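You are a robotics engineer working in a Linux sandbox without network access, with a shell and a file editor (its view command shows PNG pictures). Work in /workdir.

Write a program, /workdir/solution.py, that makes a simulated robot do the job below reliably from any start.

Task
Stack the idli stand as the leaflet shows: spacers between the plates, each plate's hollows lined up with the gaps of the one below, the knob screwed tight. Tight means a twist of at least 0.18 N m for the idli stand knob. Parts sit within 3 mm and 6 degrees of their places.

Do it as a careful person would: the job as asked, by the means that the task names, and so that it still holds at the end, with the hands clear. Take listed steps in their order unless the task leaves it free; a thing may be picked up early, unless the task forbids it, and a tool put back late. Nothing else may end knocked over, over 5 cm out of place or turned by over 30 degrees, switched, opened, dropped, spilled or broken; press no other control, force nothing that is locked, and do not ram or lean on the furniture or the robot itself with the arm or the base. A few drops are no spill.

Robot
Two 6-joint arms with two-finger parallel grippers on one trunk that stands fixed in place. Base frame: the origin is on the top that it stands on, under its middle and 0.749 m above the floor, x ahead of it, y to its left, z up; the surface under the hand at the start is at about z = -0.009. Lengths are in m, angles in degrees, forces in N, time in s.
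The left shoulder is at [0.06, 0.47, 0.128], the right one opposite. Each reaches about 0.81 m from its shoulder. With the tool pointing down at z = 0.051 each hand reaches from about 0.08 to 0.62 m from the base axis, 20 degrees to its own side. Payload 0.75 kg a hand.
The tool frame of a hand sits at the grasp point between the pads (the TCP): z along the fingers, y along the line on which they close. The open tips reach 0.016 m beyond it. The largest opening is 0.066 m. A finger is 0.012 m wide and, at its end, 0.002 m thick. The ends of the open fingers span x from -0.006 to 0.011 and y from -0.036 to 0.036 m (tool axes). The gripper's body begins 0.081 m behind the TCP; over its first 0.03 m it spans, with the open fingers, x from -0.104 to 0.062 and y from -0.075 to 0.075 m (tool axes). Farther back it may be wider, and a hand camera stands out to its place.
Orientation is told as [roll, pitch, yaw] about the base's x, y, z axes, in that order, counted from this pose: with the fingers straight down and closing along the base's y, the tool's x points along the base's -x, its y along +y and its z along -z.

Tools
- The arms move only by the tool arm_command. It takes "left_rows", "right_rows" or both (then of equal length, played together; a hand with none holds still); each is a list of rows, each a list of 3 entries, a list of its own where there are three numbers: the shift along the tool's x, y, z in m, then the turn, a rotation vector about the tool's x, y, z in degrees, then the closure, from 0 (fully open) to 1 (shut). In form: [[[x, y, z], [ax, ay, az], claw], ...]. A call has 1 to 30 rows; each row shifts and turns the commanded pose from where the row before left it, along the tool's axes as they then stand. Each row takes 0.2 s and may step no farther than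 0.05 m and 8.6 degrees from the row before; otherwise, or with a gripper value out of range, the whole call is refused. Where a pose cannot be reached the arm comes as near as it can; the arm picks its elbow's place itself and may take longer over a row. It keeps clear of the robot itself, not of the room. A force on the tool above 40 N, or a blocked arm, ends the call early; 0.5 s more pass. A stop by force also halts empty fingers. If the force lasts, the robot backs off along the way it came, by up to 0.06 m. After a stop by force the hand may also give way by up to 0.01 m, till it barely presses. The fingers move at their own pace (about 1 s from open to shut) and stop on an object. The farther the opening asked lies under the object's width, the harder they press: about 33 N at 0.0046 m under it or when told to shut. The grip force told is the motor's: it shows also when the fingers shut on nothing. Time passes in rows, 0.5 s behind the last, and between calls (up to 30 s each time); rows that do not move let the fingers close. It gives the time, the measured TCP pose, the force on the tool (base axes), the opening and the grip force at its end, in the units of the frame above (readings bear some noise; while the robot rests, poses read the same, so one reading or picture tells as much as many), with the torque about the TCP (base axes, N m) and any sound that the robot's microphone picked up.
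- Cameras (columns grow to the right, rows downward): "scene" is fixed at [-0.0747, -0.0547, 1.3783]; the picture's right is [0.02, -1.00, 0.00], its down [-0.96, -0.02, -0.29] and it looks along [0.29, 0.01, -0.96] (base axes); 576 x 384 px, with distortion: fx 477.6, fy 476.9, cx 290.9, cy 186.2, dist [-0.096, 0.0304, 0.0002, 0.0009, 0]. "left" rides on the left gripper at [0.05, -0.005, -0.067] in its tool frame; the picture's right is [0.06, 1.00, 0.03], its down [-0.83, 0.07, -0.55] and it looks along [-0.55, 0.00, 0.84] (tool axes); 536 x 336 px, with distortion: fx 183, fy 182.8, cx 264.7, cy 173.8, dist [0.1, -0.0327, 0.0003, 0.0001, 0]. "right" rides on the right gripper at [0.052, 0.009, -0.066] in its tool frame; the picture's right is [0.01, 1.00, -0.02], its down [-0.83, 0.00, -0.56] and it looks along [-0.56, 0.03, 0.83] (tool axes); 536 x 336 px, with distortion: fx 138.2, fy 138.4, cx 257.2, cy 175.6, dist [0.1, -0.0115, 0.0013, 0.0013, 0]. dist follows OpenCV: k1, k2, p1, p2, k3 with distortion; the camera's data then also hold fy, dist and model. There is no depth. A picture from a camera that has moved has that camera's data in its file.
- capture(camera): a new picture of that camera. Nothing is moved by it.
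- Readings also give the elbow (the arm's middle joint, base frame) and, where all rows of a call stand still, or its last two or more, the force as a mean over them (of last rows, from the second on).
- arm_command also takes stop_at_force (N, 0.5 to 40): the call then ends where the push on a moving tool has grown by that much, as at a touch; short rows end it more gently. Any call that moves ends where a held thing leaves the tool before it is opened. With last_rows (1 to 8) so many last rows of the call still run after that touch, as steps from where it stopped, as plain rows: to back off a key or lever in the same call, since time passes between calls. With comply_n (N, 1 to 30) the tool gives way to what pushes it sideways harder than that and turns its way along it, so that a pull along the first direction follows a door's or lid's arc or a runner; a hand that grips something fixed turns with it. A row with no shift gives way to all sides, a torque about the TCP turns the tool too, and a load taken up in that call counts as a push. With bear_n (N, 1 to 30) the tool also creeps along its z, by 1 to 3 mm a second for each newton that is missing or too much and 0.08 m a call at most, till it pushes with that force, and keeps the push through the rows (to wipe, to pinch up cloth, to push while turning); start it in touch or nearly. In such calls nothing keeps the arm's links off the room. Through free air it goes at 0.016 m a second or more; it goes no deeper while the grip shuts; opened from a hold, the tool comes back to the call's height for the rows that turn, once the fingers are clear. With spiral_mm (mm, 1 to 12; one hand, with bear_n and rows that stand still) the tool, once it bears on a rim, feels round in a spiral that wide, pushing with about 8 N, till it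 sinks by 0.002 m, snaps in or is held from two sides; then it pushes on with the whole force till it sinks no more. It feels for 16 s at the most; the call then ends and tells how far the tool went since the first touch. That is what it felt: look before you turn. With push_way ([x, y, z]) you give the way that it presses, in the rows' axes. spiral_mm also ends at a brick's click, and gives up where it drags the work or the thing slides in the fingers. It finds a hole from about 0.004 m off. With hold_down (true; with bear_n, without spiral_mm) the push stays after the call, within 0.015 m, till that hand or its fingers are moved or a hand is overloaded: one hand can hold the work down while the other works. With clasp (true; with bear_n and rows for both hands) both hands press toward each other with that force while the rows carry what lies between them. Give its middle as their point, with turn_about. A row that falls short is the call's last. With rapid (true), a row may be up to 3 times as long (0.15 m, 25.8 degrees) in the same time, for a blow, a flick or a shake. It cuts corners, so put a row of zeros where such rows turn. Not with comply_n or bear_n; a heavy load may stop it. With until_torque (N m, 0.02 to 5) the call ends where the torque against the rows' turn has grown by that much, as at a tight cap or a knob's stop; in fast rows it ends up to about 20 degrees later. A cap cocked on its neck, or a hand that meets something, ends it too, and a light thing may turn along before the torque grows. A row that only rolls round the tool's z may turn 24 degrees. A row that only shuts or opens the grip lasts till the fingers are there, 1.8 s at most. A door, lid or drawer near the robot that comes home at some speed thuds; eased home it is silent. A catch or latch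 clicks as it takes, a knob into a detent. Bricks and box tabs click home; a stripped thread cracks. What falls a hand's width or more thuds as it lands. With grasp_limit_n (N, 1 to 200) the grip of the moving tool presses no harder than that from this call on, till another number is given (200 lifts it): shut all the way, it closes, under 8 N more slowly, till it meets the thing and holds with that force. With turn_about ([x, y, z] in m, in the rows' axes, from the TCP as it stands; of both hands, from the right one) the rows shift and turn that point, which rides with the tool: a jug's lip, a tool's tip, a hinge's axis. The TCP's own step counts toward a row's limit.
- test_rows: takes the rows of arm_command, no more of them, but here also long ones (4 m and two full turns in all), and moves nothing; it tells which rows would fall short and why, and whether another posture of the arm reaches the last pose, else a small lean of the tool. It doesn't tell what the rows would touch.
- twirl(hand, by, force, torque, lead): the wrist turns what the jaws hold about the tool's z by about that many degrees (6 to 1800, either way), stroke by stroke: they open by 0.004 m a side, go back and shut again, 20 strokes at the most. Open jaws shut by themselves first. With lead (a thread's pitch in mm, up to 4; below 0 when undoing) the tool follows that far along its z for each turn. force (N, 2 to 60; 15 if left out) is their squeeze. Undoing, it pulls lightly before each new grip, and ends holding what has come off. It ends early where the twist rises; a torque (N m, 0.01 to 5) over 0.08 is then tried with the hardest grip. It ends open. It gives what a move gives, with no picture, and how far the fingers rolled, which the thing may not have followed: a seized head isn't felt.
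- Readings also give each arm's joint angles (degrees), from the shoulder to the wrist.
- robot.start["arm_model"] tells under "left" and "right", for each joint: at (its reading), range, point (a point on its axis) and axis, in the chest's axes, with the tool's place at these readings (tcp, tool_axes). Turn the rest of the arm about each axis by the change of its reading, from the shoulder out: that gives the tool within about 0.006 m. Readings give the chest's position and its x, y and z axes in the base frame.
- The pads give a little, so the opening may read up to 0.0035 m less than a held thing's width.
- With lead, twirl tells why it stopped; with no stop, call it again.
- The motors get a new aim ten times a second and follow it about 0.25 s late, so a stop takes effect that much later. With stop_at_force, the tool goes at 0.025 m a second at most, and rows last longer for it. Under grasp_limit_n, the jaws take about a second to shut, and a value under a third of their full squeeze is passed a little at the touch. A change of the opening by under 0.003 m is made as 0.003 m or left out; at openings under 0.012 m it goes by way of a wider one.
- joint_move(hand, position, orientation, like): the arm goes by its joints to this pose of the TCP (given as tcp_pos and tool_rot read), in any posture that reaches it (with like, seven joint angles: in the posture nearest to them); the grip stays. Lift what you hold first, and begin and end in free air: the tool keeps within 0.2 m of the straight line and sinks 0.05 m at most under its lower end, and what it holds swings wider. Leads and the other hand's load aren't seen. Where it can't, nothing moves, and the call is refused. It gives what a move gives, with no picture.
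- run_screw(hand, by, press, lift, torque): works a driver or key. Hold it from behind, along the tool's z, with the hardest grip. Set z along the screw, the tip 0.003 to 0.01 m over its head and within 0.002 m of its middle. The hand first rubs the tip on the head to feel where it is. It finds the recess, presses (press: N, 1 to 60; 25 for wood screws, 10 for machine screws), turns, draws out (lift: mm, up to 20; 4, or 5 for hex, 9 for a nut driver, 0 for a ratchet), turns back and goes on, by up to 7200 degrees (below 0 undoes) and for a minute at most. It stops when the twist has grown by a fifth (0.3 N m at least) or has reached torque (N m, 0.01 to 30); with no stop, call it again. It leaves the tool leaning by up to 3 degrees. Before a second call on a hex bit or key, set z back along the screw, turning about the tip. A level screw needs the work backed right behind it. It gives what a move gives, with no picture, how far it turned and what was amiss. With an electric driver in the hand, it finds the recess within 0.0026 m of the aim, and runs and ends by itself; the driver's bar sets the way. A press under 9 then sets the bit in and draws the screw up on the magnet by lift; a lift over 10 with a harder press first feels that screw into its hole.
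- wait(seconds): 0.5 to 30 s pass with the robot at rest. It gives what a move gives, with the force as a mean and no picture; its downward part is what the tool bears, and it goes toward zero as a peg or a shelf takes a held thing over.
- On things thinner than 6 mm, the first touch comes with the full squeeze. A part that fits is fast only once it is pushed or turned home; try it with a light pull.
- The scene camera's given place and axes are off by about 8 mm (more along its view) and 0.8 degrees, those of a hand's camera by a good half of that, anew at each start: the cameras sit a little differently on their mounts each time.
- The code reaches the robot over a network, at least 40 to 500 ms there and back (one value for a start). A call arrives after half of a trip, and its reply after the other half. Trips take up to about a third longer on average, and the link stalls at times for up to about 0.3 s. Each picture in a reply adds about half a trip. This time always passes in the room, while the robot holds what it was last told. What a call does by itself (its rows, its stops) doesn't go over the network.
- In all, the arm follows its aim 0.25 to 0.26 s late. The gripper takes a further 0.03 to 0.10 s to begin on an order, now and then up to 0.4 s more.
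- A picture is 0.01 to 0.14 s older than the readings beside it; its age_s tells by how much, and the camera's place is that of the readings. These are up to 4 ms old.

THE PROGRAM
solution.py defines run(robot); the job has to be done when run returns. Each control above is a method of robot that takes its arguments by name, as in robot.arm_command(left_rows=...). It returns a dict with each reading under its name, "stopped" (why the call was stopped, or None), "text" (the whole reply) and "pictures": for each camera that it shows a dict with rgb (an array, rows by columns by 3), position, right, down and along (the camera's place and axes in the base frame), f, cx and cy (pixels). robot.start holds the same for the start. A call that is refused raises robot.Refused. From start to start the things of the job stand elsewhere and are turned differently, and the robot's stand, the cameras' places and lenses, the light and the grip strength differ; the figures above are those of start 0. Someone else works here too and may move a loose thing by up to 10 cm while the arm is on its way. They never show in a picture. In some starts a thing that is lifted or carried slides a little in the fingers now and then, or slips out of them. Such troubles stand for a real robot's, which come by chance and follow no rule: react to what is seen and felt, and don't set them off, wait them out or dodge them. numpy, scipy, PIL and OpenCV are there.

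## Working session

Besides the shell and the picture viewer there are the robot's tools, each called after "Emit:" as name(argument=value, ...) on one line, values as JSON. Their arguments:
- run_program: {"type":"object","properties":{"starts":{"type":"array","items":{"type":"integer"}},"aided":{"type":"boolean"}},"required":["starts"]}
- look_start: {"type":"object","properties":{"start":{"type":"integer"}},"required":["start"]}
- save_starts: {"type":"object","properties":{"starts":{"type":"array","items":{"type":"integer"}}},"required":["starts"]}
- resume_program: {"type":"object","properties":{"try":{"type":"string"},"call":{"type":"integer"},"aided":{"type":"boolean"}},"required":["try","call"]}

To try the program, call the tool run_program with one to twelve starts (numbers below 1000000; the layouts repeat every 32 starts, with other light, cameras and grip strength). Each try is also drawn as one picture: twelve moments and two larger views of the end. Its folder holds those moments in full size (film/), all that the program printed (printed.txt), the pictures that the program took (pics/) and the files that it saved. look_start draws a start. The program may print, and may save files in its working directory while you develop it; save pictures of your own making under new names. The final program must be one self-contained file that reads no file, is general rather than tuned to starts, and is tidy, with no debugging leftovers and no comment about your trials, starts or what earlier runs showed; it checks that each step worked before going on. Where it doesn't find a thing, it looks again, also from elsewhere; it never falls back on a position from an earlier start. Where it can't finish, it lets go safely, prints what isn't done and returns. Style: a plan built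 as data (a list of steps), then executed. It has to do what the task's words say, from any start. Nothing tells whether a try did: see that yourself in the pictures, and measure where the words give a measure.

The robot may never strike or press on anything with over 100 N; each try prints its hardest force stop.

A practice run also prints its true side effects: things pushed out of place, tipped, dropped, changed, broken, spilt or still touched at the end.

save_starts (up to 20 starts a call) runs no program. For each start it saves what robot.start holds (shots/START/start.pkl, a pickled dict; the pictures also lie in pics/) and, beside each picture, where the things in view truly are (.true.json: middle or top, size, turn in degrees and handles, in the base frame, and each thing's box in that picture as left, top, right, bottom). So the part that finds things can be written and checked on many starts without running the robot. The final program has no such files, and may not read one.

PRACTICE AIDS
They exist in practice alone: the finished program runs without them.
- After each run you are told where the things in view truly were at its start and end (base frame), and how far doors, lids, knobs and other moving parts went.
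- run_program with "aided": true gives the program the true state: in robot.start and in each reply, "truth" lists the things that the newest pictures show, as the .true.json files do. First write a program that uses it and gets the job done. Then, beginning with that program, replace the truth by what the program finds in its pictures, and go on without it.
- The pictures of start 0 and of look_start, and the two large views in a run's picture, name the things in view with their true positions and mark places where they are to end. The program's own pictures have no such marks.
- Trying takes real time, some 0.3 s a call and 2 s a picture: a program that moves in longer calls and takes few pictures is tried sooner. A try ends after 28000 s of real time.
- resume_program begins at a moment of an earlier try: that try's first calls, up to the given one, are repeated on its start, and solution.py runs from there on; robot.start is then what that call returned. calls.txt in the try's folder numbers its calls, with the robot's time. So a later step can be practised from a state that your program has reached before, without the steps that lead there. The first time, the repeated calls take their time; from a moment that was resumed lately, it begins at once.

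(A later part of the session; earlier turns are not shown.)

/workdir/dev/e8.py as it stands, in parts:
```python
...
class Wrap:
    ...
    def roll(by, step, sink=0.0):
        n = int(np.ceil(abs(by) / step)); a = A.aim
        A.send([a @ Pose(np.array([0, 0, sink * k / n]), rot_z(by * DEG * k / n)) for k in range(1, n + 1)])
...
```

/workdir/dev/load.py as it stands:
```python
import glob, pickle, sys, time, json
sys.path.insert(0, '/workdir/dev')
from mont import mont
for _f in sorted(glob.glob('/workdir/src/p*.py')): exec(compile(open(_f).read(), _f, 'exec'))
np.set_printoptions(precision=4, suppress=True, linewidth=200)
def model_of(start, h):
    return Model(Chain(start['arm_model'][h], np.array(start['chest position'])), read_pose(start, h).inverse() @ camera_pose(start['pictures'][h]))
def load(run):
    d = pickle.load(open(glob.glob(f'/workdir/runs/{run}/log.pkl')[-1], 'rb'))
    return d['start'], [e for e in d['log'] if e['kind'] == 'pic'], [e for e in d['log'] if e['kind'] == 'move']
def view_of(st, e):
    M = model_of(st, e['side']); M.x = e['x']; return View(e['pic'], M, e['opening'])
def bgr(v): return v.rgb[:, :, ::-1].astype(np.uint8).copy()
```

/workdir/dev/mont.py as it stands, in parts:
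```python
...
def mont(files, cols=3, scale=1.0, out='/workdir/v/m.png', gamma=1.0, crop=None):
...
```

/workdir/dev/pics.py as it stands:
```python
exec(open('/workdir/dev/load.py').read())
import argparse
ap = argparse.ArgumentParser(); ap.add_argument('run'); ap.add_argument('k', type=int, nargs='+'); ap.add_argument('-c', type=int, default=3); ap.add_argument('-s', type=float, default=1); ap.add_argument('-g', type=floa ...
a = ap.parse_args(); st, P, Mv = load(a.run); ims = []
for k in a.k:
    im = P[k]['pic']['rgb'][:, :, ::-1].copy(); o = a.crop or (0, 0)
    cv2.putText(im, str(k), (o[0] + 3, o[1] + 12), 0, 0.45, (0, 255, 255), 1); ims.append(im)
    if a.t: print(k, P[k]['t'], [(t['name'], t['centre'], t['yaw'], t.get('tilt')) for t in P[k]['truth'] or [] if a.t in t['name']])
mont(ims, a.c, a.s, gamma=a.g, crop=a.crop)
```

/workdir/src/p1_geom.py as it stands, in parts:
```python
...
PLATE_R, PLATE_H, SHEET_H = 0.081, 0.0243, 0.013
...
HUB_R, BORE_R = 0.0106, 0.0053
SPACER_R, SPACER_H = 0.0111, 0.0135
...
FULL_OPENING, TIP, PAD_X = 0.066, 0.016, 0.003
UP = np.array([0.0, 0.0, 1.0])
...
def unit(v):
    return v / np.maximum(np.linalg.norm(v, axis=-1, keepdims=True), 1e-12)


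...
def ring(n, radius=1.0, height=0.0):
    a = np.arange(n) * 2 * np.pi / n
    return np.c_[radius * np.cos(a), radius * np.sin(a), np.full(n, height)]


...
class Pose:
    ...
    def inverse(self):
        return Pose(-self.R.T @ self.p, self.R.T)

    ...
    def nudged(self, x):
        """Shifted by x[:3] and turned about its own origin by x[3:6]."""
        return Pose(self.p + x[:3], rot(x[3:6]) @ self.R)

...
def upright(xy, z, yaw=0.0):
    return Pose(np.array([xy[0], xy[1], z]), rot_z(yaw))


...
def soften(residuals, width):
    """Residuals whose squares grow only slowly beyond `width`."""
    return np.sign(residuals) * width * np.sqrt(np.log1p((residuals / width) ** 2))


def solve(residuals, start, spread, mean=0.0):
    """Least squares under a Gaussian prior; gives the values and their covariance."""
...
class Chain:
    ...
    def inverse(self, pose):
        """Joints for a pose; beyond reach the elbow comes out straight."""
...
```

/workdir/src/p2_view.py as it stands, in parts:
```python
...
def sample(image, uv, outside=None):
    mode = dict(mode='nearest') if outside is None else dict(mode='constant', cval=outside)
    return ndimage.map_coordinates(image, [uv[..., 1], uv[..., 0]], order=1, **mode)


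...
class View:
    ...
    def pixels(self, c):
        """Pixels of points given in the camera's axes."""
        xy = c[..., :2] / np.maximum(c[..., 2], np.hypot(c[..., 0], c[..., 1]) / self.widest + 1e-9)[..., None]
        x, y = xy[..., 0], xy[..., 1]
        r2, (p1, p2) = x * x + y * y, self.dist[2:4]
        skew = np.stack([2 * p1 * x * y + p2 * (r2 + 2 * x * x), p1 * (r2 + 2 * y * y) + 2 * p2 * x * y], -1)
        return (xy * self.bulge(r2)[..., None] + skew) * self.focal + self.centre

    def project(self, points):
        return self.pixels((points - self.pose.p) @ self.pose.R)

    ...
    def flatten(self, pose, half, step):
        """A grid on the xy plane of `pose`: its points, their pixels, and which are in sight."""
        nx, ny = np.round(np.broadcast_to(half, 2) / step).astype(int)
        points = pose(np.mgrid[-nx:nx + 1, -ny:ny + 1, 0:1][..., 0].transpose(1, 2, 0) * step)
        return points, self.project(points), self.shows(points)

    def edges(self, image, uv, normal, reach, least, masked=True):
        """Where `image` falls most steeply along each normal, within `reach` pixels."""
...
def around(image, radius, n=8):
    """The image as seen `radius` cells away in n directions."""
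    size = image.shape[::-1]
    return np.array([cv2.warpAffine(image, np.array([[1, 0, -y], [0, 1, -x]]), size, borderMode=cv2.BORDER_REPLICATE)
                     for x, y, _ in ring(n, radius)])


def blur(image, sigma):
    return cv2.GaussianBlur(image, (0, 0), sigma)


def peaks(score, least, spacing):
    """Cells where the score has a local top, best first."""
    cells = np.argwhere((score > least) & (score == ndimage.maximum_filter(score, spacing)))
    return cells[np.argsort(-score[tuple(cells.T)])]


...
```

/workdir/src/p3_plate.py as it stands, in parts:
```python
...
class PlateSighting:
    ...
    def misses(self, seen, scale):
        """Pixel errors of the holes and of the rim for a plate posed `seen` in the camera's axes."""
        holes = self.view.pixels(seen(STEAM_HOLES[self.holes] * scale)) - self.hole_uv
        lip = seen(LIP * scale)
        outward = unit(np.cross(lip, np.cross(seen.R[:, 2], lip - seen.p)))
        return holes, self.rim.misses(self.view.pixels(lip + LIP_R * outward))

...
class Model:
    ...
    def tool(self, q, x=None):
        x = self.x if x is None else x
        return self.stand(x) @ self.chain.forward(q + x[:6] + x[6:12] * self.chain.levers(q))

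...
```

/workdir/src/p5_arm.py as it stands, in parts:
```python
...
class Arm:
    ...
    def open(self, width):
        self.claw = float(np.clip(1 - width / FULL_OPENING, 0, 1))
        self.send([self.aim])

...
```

```bash
cd /workdir && cat dev/mont.py; python dev/pics.py 011_start18 0 1 2 3 4 5 6 7 8 9 10 11 -c 3; cat shots/0/pics/*scene*.true.json | head -c 3000
```

```text
import sys, cv2, numpy as np
def mont(files, cols=3, scale=1.0, out='/workdir/v/m.png', gamma=1.0, crop=None):
    ims = []
    for f in files:
        im = cv2.imread(f) if isinstance(f, str) else f
        if crop: im = im[crop[1]:crop[3], crop[0]:crop[2]]
        im = cv2.resize(im, None, fx=scale, fy=scale, interpolation=cv2.INTER_CUBIC if scale > 1 else cv2.INTER_AREA)
        im = (255 * (im / 255.) ** gamma).astype(np.uint8)
        if isinstance(f, str): cv2.putText(im, f.split('/')[-1][:-4], (3, 12), 0, 0.45, (0, 255, 255), 1)
        ims.append(im)
    H = max(i.shape[0] for i in ims); W = max(i.shape[1] for i in ims)
    rows = (len(ims) + cols - 1) // cols
    M = np.zeros((rows * H, cols * W, 3), np.uint8)
    for k, im in enumerate(ims):
        M[k // cols * H:k // cols * H + im.shape[0], k % cols * W:k % cols * W + im.shape[1]] = im
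    cv2.imwrite(out, M)
if __name__ == '__main__':
    import argparse
    ap = argparse.ArgumentParser(); ap.add_argument('files', nargs='+'); ap.add_argument('-c', type=int, default=3); ap.add_argument('-s', type=float, default=1); ap.add_argument('-g', type=float, default=1); ap.add_argument('--crop', type=lambda s: [int(x) for x in s.split(',')]); ap.add_argument('-o', default='/workdir/v/m.png')
    a = ap.parse_args(); mont(a.files, a.c, a.s, a.o, a.g, a.crop)
{"time_s": 0.0, "things": [{"name": "idli plate", "centre": [0.288, 0.269, 0.014], "size": [0.162, 0.162, 0.024], "yaw": -51.0, "tilt": 0, "foot_top_z": [0.002, 0.026], "box": [168, 177, 217, 224]}, {"name": "steel spacer", "centre": [0.259, 0.106, 0.009], "size": [0.022, 0.022, 0.013], "yaw": -147.0, "tilt": 0, "foot_top_z": [0.002, 0.016], "box": [239, 205, 247, 213]}, {"name": "idli plate", "centre": [0.43, -0.204, 0.014], "size": [0.162, 0.162, 0.024], "yaw": -41.0, "tilt": 0, "foot_top_z": [0.002, 0.026], "box": [322, 132, 375, 183]}, {"name": "steel spacer", "centre": [0.247, 0.063, 0.009], "size": [0.022, 0.022, 0.013], "yaw": -134.0, "tilt": 0, "foot_top_z": [0.002, 0.016], "box": [253, 209, 261, 218]}, {"name": "idli plate", "centre": [0.42, 0.107, 0.014], "size": [0.162, 0.162, 0.024], "yaw": 9.0, "tilt": 0, "foot_top_z": [0.002, 0.026], "box": [224, 147, 272, 183]}, {"name": "steel spacer", "centre": [0.282, -0.146, 0.009], "size": [0.022, 0.022, 0.013], "yaw": 102.0, "tilt": 0, "foot_top_z": [0.002, 0.016], "box": [325, 200, 333, 209]}, {"name": "idli plate", "centre": [0.305, -0.336, 0.014], "size": [0.162, 0.162, 0.024], "yaw": 67.0, "tilt": 0, "foot_top_z": [0.002, 0.026], "box": [366, 172, 421, 225]}, {"name": "idli stand knob", "centre": [0.286, -0.208, 0.015], "size": [0.033, 0.033, 0.025],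 "yaw": -128.0, "tilt": 0, "foot_top_z": [0.002, 0.027], "box": [344, 198, 356, 209]}, {"name": "idli stand foot", "centre": [0.321, -0.04, 0.092], "size": [0.116, 0.116, 0.179], "yaw": -88.0, "tilt": 0, "foot_top_z": [0.002, 0.181], "box": [274, 171, 313, 210]}, {"name": "blue work board", "centre": [0.359, -0.038, 0.0], "size": [0.771, 0.289, 0.018], "yaw": -88.0, "tilt": 0, "foot_top_z": [-0.009, 0.009], "box": [163, 134, 424, 227]}, {"name": "idli stand leaflet", "centre": [0.634, -0.027, 0.124], "size": [0.422, 0.194, 0.267], "yaw": -88.0, "tilt": 0, "foot_top_z": [-0.009, 0.257], "box": [214, 35, 369, 126]}, {"name": "steel liner", "centre": [0.653, -0.371, 0.024], "size": [0.222, 0.222, 0.067], "yaw": -88.0, "tilt": 0, "foot_top_z": [-0.009, 0.058], "box": [365, 54, 443, 127]}]}
```

View /workdir/v/m.png

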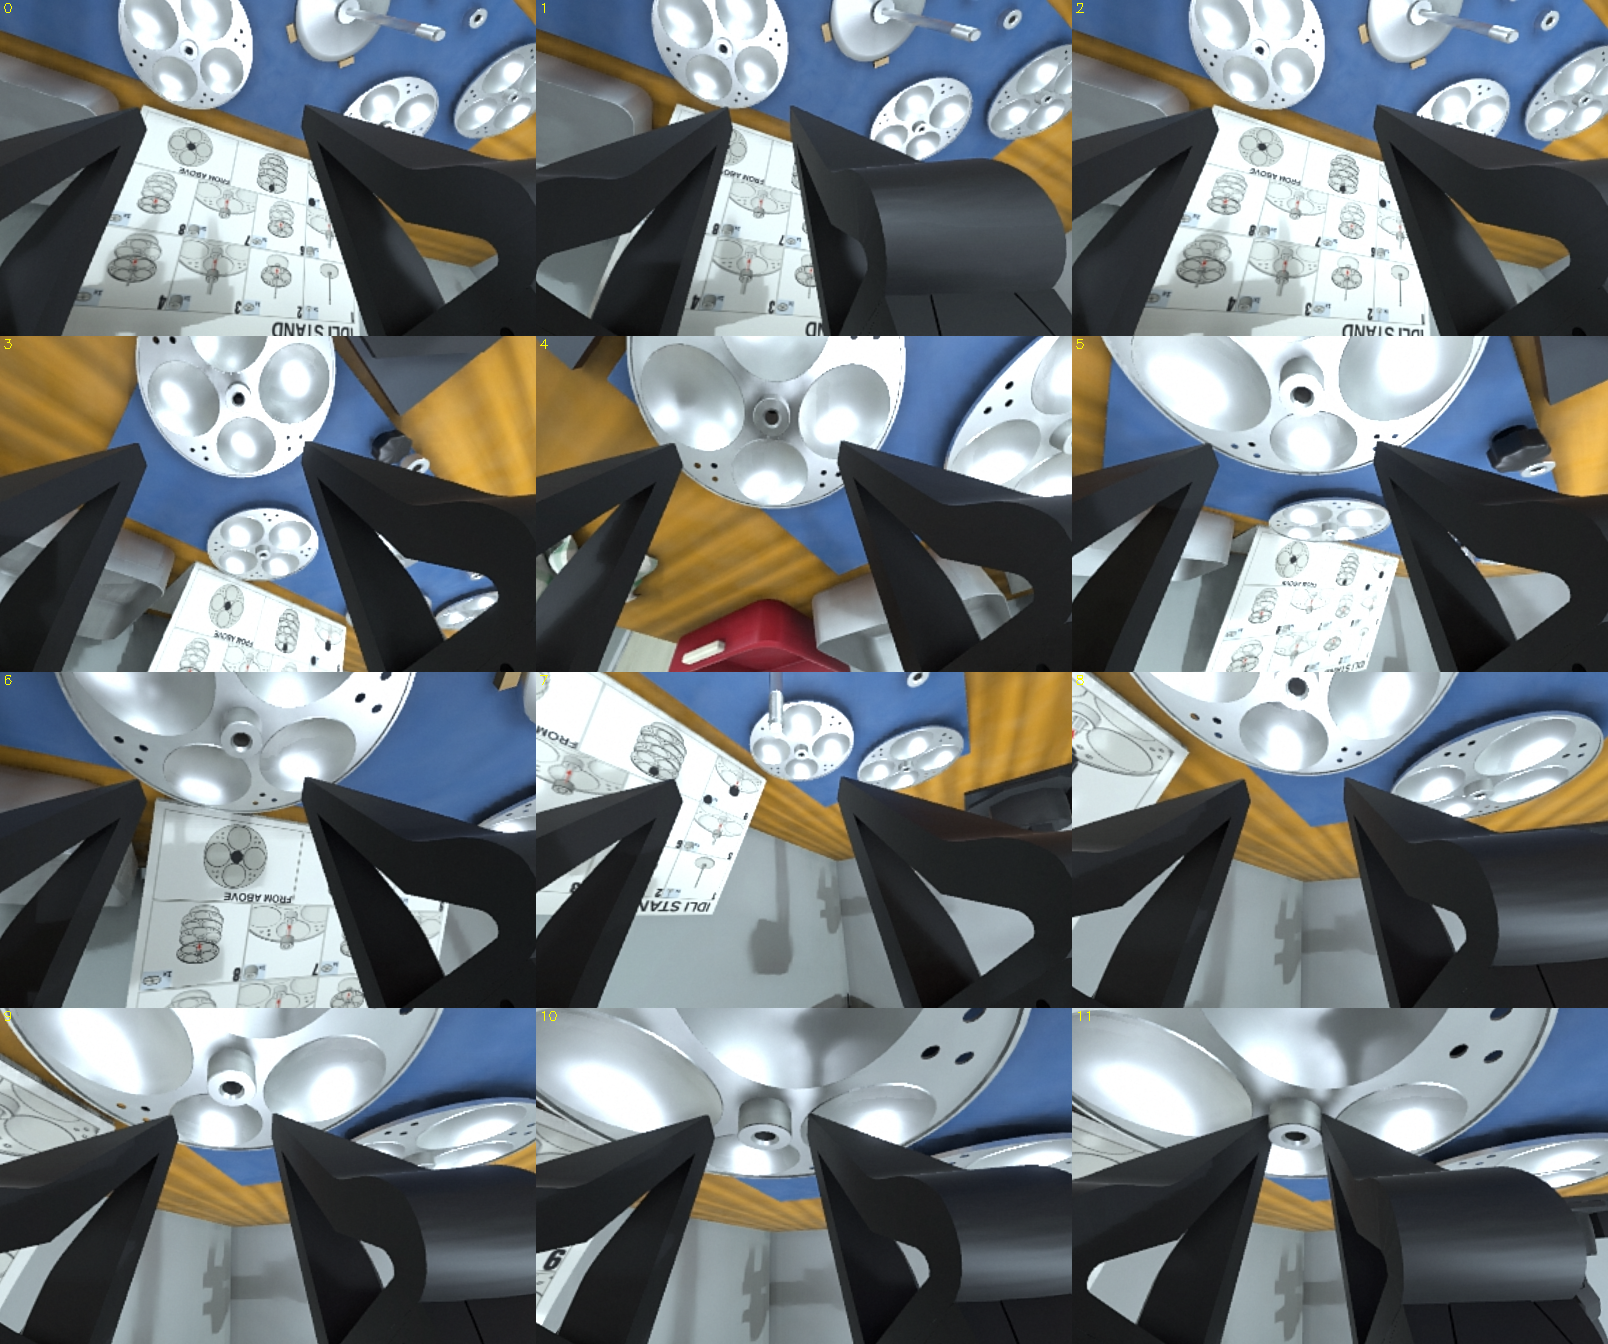

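View /workdir/start0/pics/000_scene.png

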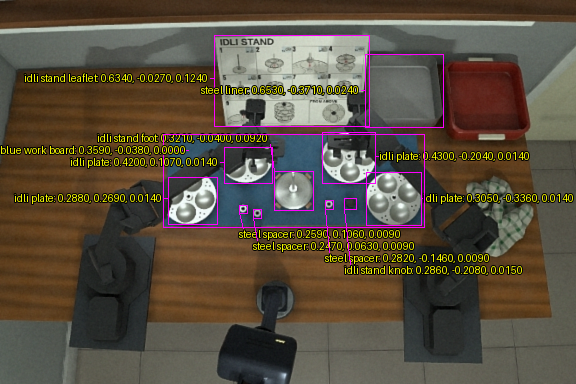

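```bash
cd /workdir && python dev/pics.py 011_start18 12 13 14 15 16 17 18 19 20 21 22 23 24 25 26 -c 3
```

```text
(no output)
```

View /workdir/v/m.png

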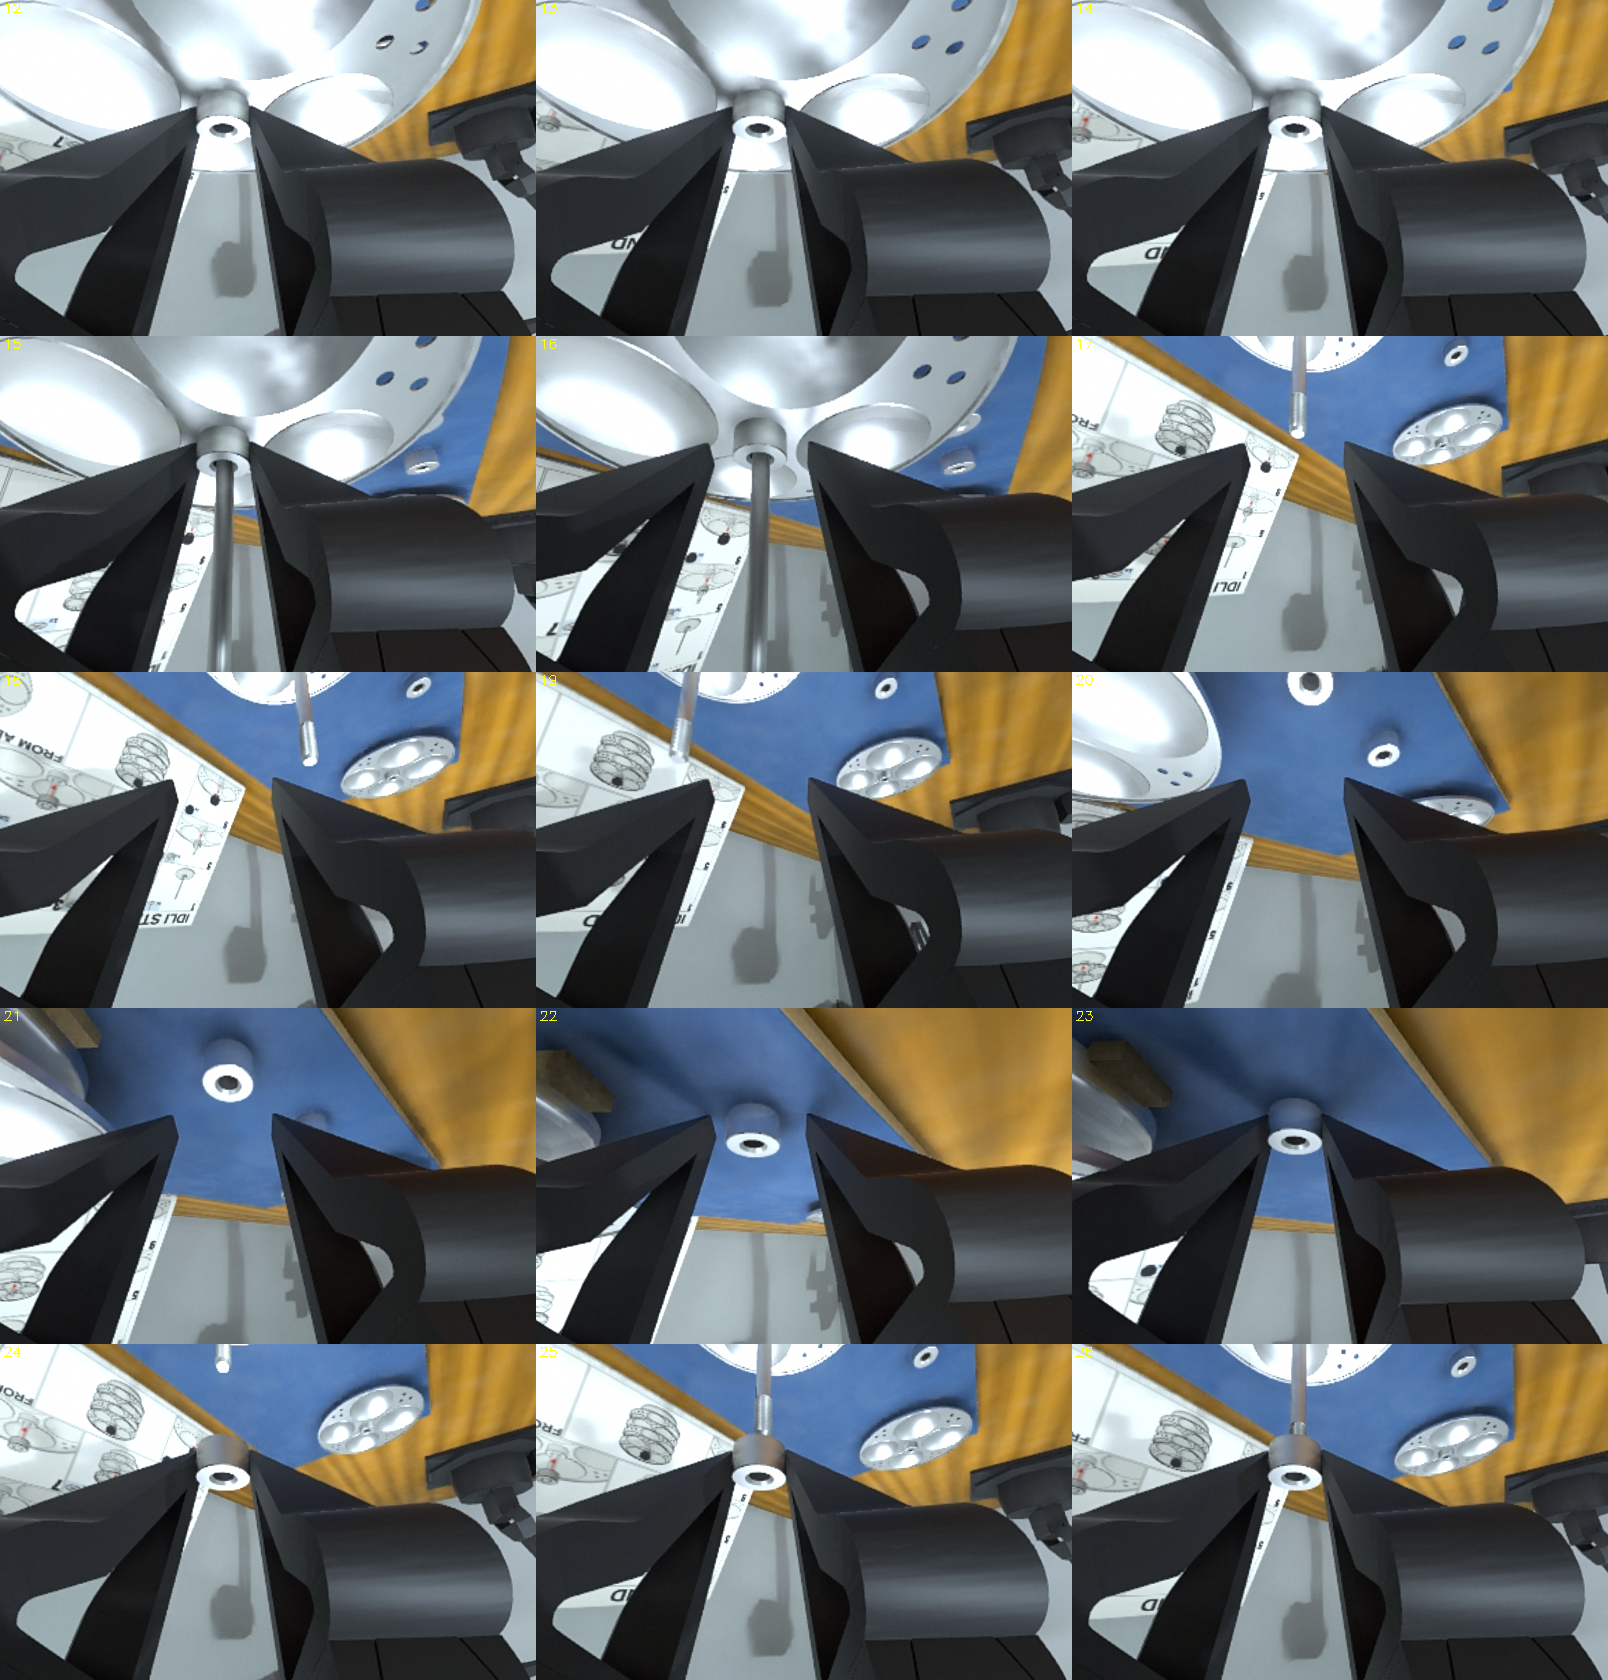

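```bash
cd /workdir && cat > /tmp/z.py <<'E'
exec(open('/workdir/dev/load.py').read())
ims=[]
for run in ('011_start18','011_start8','011_start29'):
    st,P,Mv=load(run); print(run,len(P), P[0]['pic']['f'])
    for k in (9,10,13,33,34,37,21,22,25):
        if k>=len(P): ims.append(np.zeros((90,90,3),np.uint8)); continue
        v=view_of(st,P[k]); up = 0.025 if k%12==9 else 0
        c=v.project(v.tool([PAD_X,0,0.011])-up*UP).astype(int)
        im=cv2.copyMakeBorder(bgr(v),50,50,50,50,0)
        ims.append(im[c[1]+5:c[1]+95,c[0]+5:c[0]+95])
mont(ims[:18],6,3)
E
python /tmp/z.py
```

```text
011_start18 102 217.0
011_start8 102 158.1
011_start29 60 144.6
```

View /workdir/v/m.png

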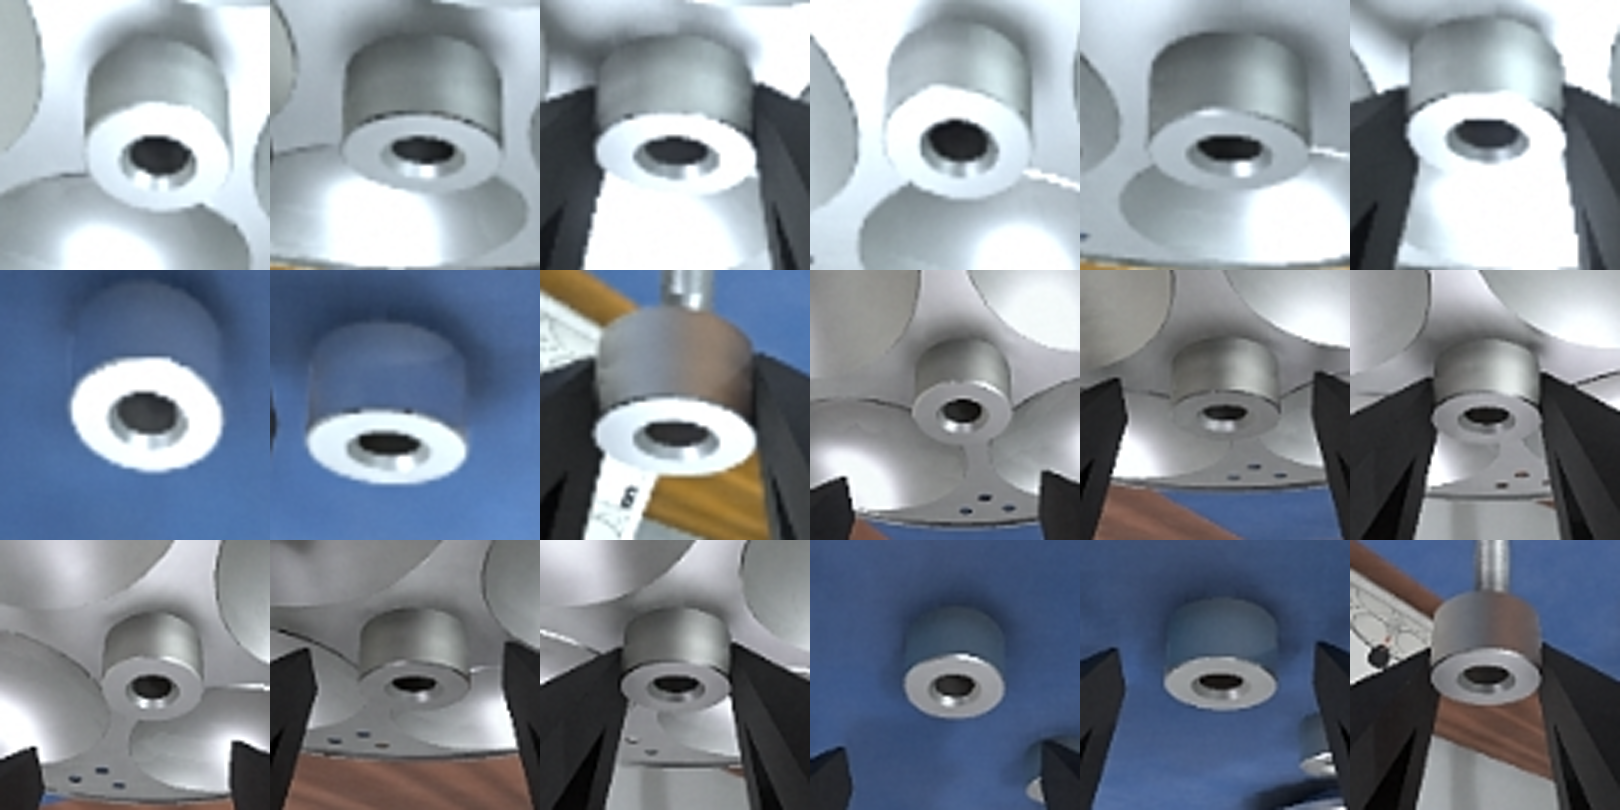

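```bash
cd /workdir && cat > /tmp/t1.py <<'E'
exec(open('/workdir/dev/load.py').read())
BORE_R, MOUTH_R, MOUTH_DEPTH = 0.0046, 0.0066, 0.002
def bore_outline(seen, scale):
    """the dark part of a bore, in the camera's axes"""
    eye = seen.inverse().p
    deep = ring(24, BORE_R, -MOUTH_DEPTH) * scale
    flat = deep + (eye - deep) * (-deep[0, 2] / (eye[2] - deep[0, 2]))
    return seen(flat * np.minimum(1, MOUTH_R * scale / np.linalg.norm(flat, axis=1, keepdims=True)))
def outline_edges(view, image, c, reach, least, masked=True):
    uv = view.pixels(c); along = np.roll(uv, -1, 0) - np.roll(uv, 1, 0)
    return view.edges(image, uv, unit(np.c_[-along[:, 1], along[:, 0]]), reach, least, masked)
def find_bore(view, guess, scale, half):
    step=0.0005
    points, uv, seen = view.flatten(guess, half + 0.01, step)
    light = np.log(sample(view.bright, uv) + 15)
    score = np.sort(around(blur(light, 1), 0.0085 / step, 12), 0)[2] - blur(light, 0.0015 / step)
    c = peaks(score * seen, 0.3, 9)
    return (Pose(points[tuple(c[0])], guess.R), score[tuple(c[0])], score[tuple(c[1])] if len(c)>1 else 0) if len(c) else (None,0,0)
ims=[]; data=[]
for run in ('011_start18','011_start8','011_start29'):
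    st,P,Mv=load(run)
    for n in range(7):
      for j in (1,2,3,5):
        k=8+12*n+j
        if k>=len(P): continue
        v=view_of(st,P[k]); M=v.model; s=M.scale; plate=n%2==0
        g=v.tool([PAD_X,0,0.011])
        z=M.floor+(PLATE_H if plate else SPACER_H)*s if j<5 else g[2]+(0.002 if plate else 0.0035)
        guess,sc,sc2=find_bore(v,upright(g,z),s,0.02 if j==1 else 0.008)
        if guess is None: print(run,k,'none'); continue
        tc=v.pose.inverse(); x=np.zeros(6); R=(HUB_R if plate else SPACER_R)
        for reach in (3,2,1.6):
            S=tc@guess.nudged(x)
            e1=outline_edges(v,-np.log(v.bright+30)*100,bore_outline(S,s),reach,8,False)
            e2=outline_edges(v,v.steel,S(ring(36,R*s)),reach,5,False)
            def res(x):
                S=tc@guess.nudged(x)
                return np.r_[soften(e1.misses(v.pixels(bore_outline(S,s))),.5)/.5, soften(e2.misses(v.pixels(S(ring(36,R*s)))),.5)/.5]
            x,cov=solve(res,x,[.01,.01,.005,.01,.01,1e-4])
        S=tc@guess.nudged(x); data.append((v,S,s,e1,e2,plate,j))
        print(run,k,'PS'[n%2],j,'%.2f %.2f'%(sc,sc2),len(e1.index),len(e2.index),'rms %.2f'%np.sqrt(np.mean(res(x)**2)),'dz %.1f'%(x[2]*1000), 'tool',(v.tool.inverse()(guess.nudged(x).p)*1000).round(1))
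        if n<2:
            c=v.pixels(S.p).astype(int); im=cv2.copyMakeBorder(bgr(v),50,50,50,50,0)[c[1]+15:c[1]+85,c[0]+15:c[0]+85]
            im=cv2.resize(im,None,fx=4,fy=4,interpolation=cv2.INTER_CUBIC)
            for pts in (bore_outline(S,s),S(ring(36,R*s))):
                for u in v.pixels(pts): cv2.circle(im,tuple(np.round((u-c+35.5)*4-.5).astype(int)),1,(0,0,255),-1)
            ims.append(im)
mont(ims,6,1)
E
python /tmp/t1.py | awk 'NR%1==0' | cut -c5- | head -80
```

```text
start18 9 P 1 1.36 0.41 16 33 rms 0.76 dz 1.8 tool [13.3  3.1 29.3]
start18 10 P 2 1.18 0.00 20 26 rms 0.80 dz 1.2 tool [1.1 1.9 8.4]
start18 11 P 3 1.37 0.00 15 26 rms 0.66 dz 1.7 tool [ 1.7 -0.1  7.3]
start18 13 P 5 1.24 0.00 14 26 rms 0.66 dz 2.4 tool [2.2 0.1 6.3]
start18 21 S 1 1.15 0.00 18 35 rms 0.67 dz -1.5 tool [15.1  1.6 30.3]
start18 22 S 2 1.47 0.00 20 36 rms 0.67 dz -1.2 tool [-3.3 -3.4 10. ]
start18 23 S 3 1.45 0.00 24 36 rms 0.75 dz -1.3 tool [-1.2 -0.6  8.9]
start18 25 S 5 1.27 0.00 24 32 rms 0.76 dz 0.6 tool [-1.2 -0.5  8.8]
start18 33 P 1 1.55 0.00 17 35 rms 0.69 dz 2.1 tool [15.1  2.2 29.6]
start18 34 P 2 1.41 0.00 22 23 rms 0.87 dz 2.3 tool [1.7 1.7 7.7]
start18 35 P 3 1.42 0.00 21 28 rms 0.79 dz 2.9 tool [1.6 0.  7.1]
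start18 37 P 5 1.18 0.00 15 24 rms 0.74 dz -0.3 tool [3.5 0.2 8.6]
start18 45 S 1 1.26 0.00 18 35 rms 0.71 dz -1.7 tool [14.7  0.4 30.5]
start18 46 S 2 1.08 0.00 19 35 rms 0.75 dz -1.0 tool [1.6 0.5 9.5]
start18 47 S 3 0.98 0.00 23 35 rms 0.77 dz -0.9 tool [ 1.  -0.5  9.6]
start18 49 S 5 1.16 0.00 24 31 rms 0.81 dz -1.4 tool [ 0.8 -0.5  9.9]
start18 57 P 1 1.23 0.00 14 22 rms 0.78 dz 2.4 tool [17.6 -0.3 26.4]
start18 58 P 2 1.20 0.00 22 19 rms 0.82 dz -0.3 tool [ 2.8 -0.9 10. ]
start18 59 P 3 1.12 0.00 22 22 rms 0.80 dz 0.9 tool [2.9 0.1 8.3]
start18 61 P 5 1.13 0.00 15 25 rms 0.65 dz 0.4 tool [3.1 0.  8.2]
start18 69 S 1 1.22 0.00 17 36 rms 0.64 dz -0.7 tool [14.4  2.5 29.6]
start18 70 S 2 1.48 0.00 23 36 rms 0.74 dz -1.1 tool [ 2.5  1.8 10.5]
start18 71 S 3 1.53 0.00 23 36 rms 0.73 dz -1.1 tool [ 2.8 -0.5 10.2]
start18 73 S 5 1.19 0.00 24 31 rms 0.81 dz -2.4 tool [ 2.9 -0.5  9.8]
start18 81 P 1 1.10 0.00 15 31 rms 0.80 dz 2.2 tool [18.7  2.  26.5]
start18 82 P 2 0.87 0.00 22 28 rms 0.77 dz 0.0 tool [3.4 0.3 9. ]
start18 83 P 3 0.73 0.00 20 27 rms 0.73 dz 0.4 tool [ 2.6 -0.   7.8]
start18 85 P 5 1.11 0.00 13 23 rms 0.59 dz 0.7 tool [ 2.9 -0.   7.9]
start8 9 P 1 1.26 0.35 20 34 rms 0.77 dz 3.1 tool [16.2  3.8 26.7]
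start8 10 P 2 1.00 0.00 24 11 rms 0.61 dz 0.9 tool [1.7 1.4 8.4]
start8 11 P 3 1.28 0.00 24 21 rms 0.61 dz 1.5 tool [ 2.4 -0.2  6.5]
start8 13 P 5 1.26 0.00 24 25 rms 0.61 dz 2.3 tool [ 2.5 -0.1  6.3]
start8 21 S 1 1.08 0.00 24 36 rms 0.73 dz -0.4 tool [13.5  2.  30.8]
start8 22 S 2 1.34 0.00 24 36 rms 0.72 dz -0.2 tool [1.6 0.4 9.4]
start8 23 S 3 1.28 0.00 24 35 rms 0.57 dz -0.7 tool [ 1.3 -0.6 10.4]
start8 25 S 5 1.09 0.00 24 32 rms 0.47 dz -2.8 tool [ 2.2 -0.5 10.7]
start8 33 P 1 1.26 0.39 17 33 rms 0.76 dz 2.9 tool [16.   3.8 24. ]
start8 34 P 2 1.39 0.00 24 13 rms 0.64 dz 1.1 tool [1.9 1.2 7.7]
start8 35 P 3 1.32 0.00 24 22 rms 0.59 dz 1.9 tool [ 2.5 -0.3  6.7]
start8 37 P 5 1.27 0.00 24 21 rms 0.65 dz 2.0 tool [ 2.7 -0.3  6.5]
start8 45 S 1 1.43 0.00 24 36 rms 0.70 dz -0.9 tool [13.6  0.9 28.5]
start8 46 S 2 1.10 0.00 24 36 rms 0.68 dz -0.8 tool [-0.  -1.5  9.1]
start8 47 S 3 0.87 0.00 24 36 rms 0.64 dz -0.9 tool [-0.5 -0.5  9.2]
start8 49 S 5 0.89 0.00 24 35 rms 0.58 dz -0.4 tool [-1.  -0.5  9.9]
start8 57 P 1 1.09 0.44 16 36 rms 0.60 dz 2.3 tool [17.3 -0.1 27.5]
start8 58 P 2 1.26 0.00 24 21 rms 0.71 dz -0.2 tool [ 1.6  0.4 10.1]
start8 59 P 3 1.30 0.00 24 28 rms 0.60 dz 0.1 tool [ 2.3 -0.2  9.5]
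start8 61 P 5 1.20 0.00 24 18 rms 0.66 dz -0.2 tool [ 2.3 -0.2  9.3]
start8 69 S 1 1.13 0.00 24 36 rms 0.69 dz -0.0 tool [15.4  2.8 29. ]
start8 70 S 2 1.27 0.00 24 36 rms 0.59 dz -0.2 tool [0.1 0.9 8.6]
start8 71 S 3 1.29 0.00 24 36 rms 0.61 dz -0.3 tool [-0.6 -0.5  8.6]
start8 73 S 5 1.09 0.00 24 36 rms 0.51 dz 0.4 tool [-0.8 -0.6  8.7]
start8 81 P 1 1.07 0.36 24 35 rms 0.75 dz 0.8 tool [16.3 -0.  28.1]
start8 82 P 2 1.05 0.43 24 28 rms 0.63 dz 0.3 tool [ 1.6 -0.2  8.5]
start8 83 P 3 0.75 0.00 24 28 rms 0.63 dz 0.9 tool [ 0.8 -0.2  7.7]
start8 85 P 5 1.21 0.00 24 19 rms 0.66 dz 2.0 tool [ 0.7 -0.2  7.7]
start29 9 P 1 1.14 0.34 12 26 rms 0.71 dz 2.6 tool [16.5  0.6 26.5]
start29 10 P 2 0.64 0.00 24 9 rms 0.74 dz 0.6 tool [1.2 0.1 9.1]
start29 11 P 3 0.76 0.00 24 16 rms 0.81 dz 1.9 tool [3.  0.1 6.8]
start29 13 P 5 0.92 0.00 21 19 rms 0.89 dz 1.9 tool [4.  0.2 5.8]
start29 21 S 1 0.96 0.00 14 36 rms 0.53 dz 1.1 tool [13.6  2.7 28.5]
start29 22 S 2 0.72 0.00 20 35 rms 0.82 dz 0.9 tool [-1.2  1.3  7.3]
start29 23 S 3 0.66 0.00 22 34 rms 0.83 dz 0.8 tool [-2.8 -0.   7.9]
start29 25 S 5 0.68 0.00 21 23 rms 0.72 dz 2.4 tool [-2.8 -0.   7.6]
start29 33 P 1 1.33 0.35 14 29 rms 0.64 dz 2.2 tool [13.7  1.2 28.4]
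start29 34 P 2 0.79 0.00 23 5 rms 0.79 dz 2.4 tool [0.7 1.2 8.4]
start29 35 P 3 0.81 0.00 22 16 rms 0.66 dz 3.0 tool [1.1 0.1 7.5]
start29 37 P 5 0.98 0.00 22 18 rms 0.78 dz 2.3 tool [1.8 0.2 6.7]
start29 45 S 1 0.98 0.00 15 36 rms 0.54 dz -0.2 tool [15.2  1.1 28.8]
start29 46 S 2 0.65 0.00 21 36 rms 0.78 dz -0.1 tool [1.2 1.9 8.1]
start29 47 S 3 0.62 0.00 21 36 rms 0.75 dz -0.2 tool [0.5 0.1 8.1]
start29 49 S 5 0.67 0.00 22 26 rms 0.76 dz -0.1 tool [-0.2 -0.   9. ]
start29 57 P 1 1.15 0.00 12 14 rms 0.73 dz 3.6 tool [19.2 -0.6 24.2]
start29 58 P 2 0.87 0.00 24 13 rms 0.72 dz 0.6 tool [ 3.2 -0.6  8.1]
start29 59 P 3 0.67 0.00 23 21 rms 0.68 dz 0.7 tool [3.4 0.2 7. ]
```

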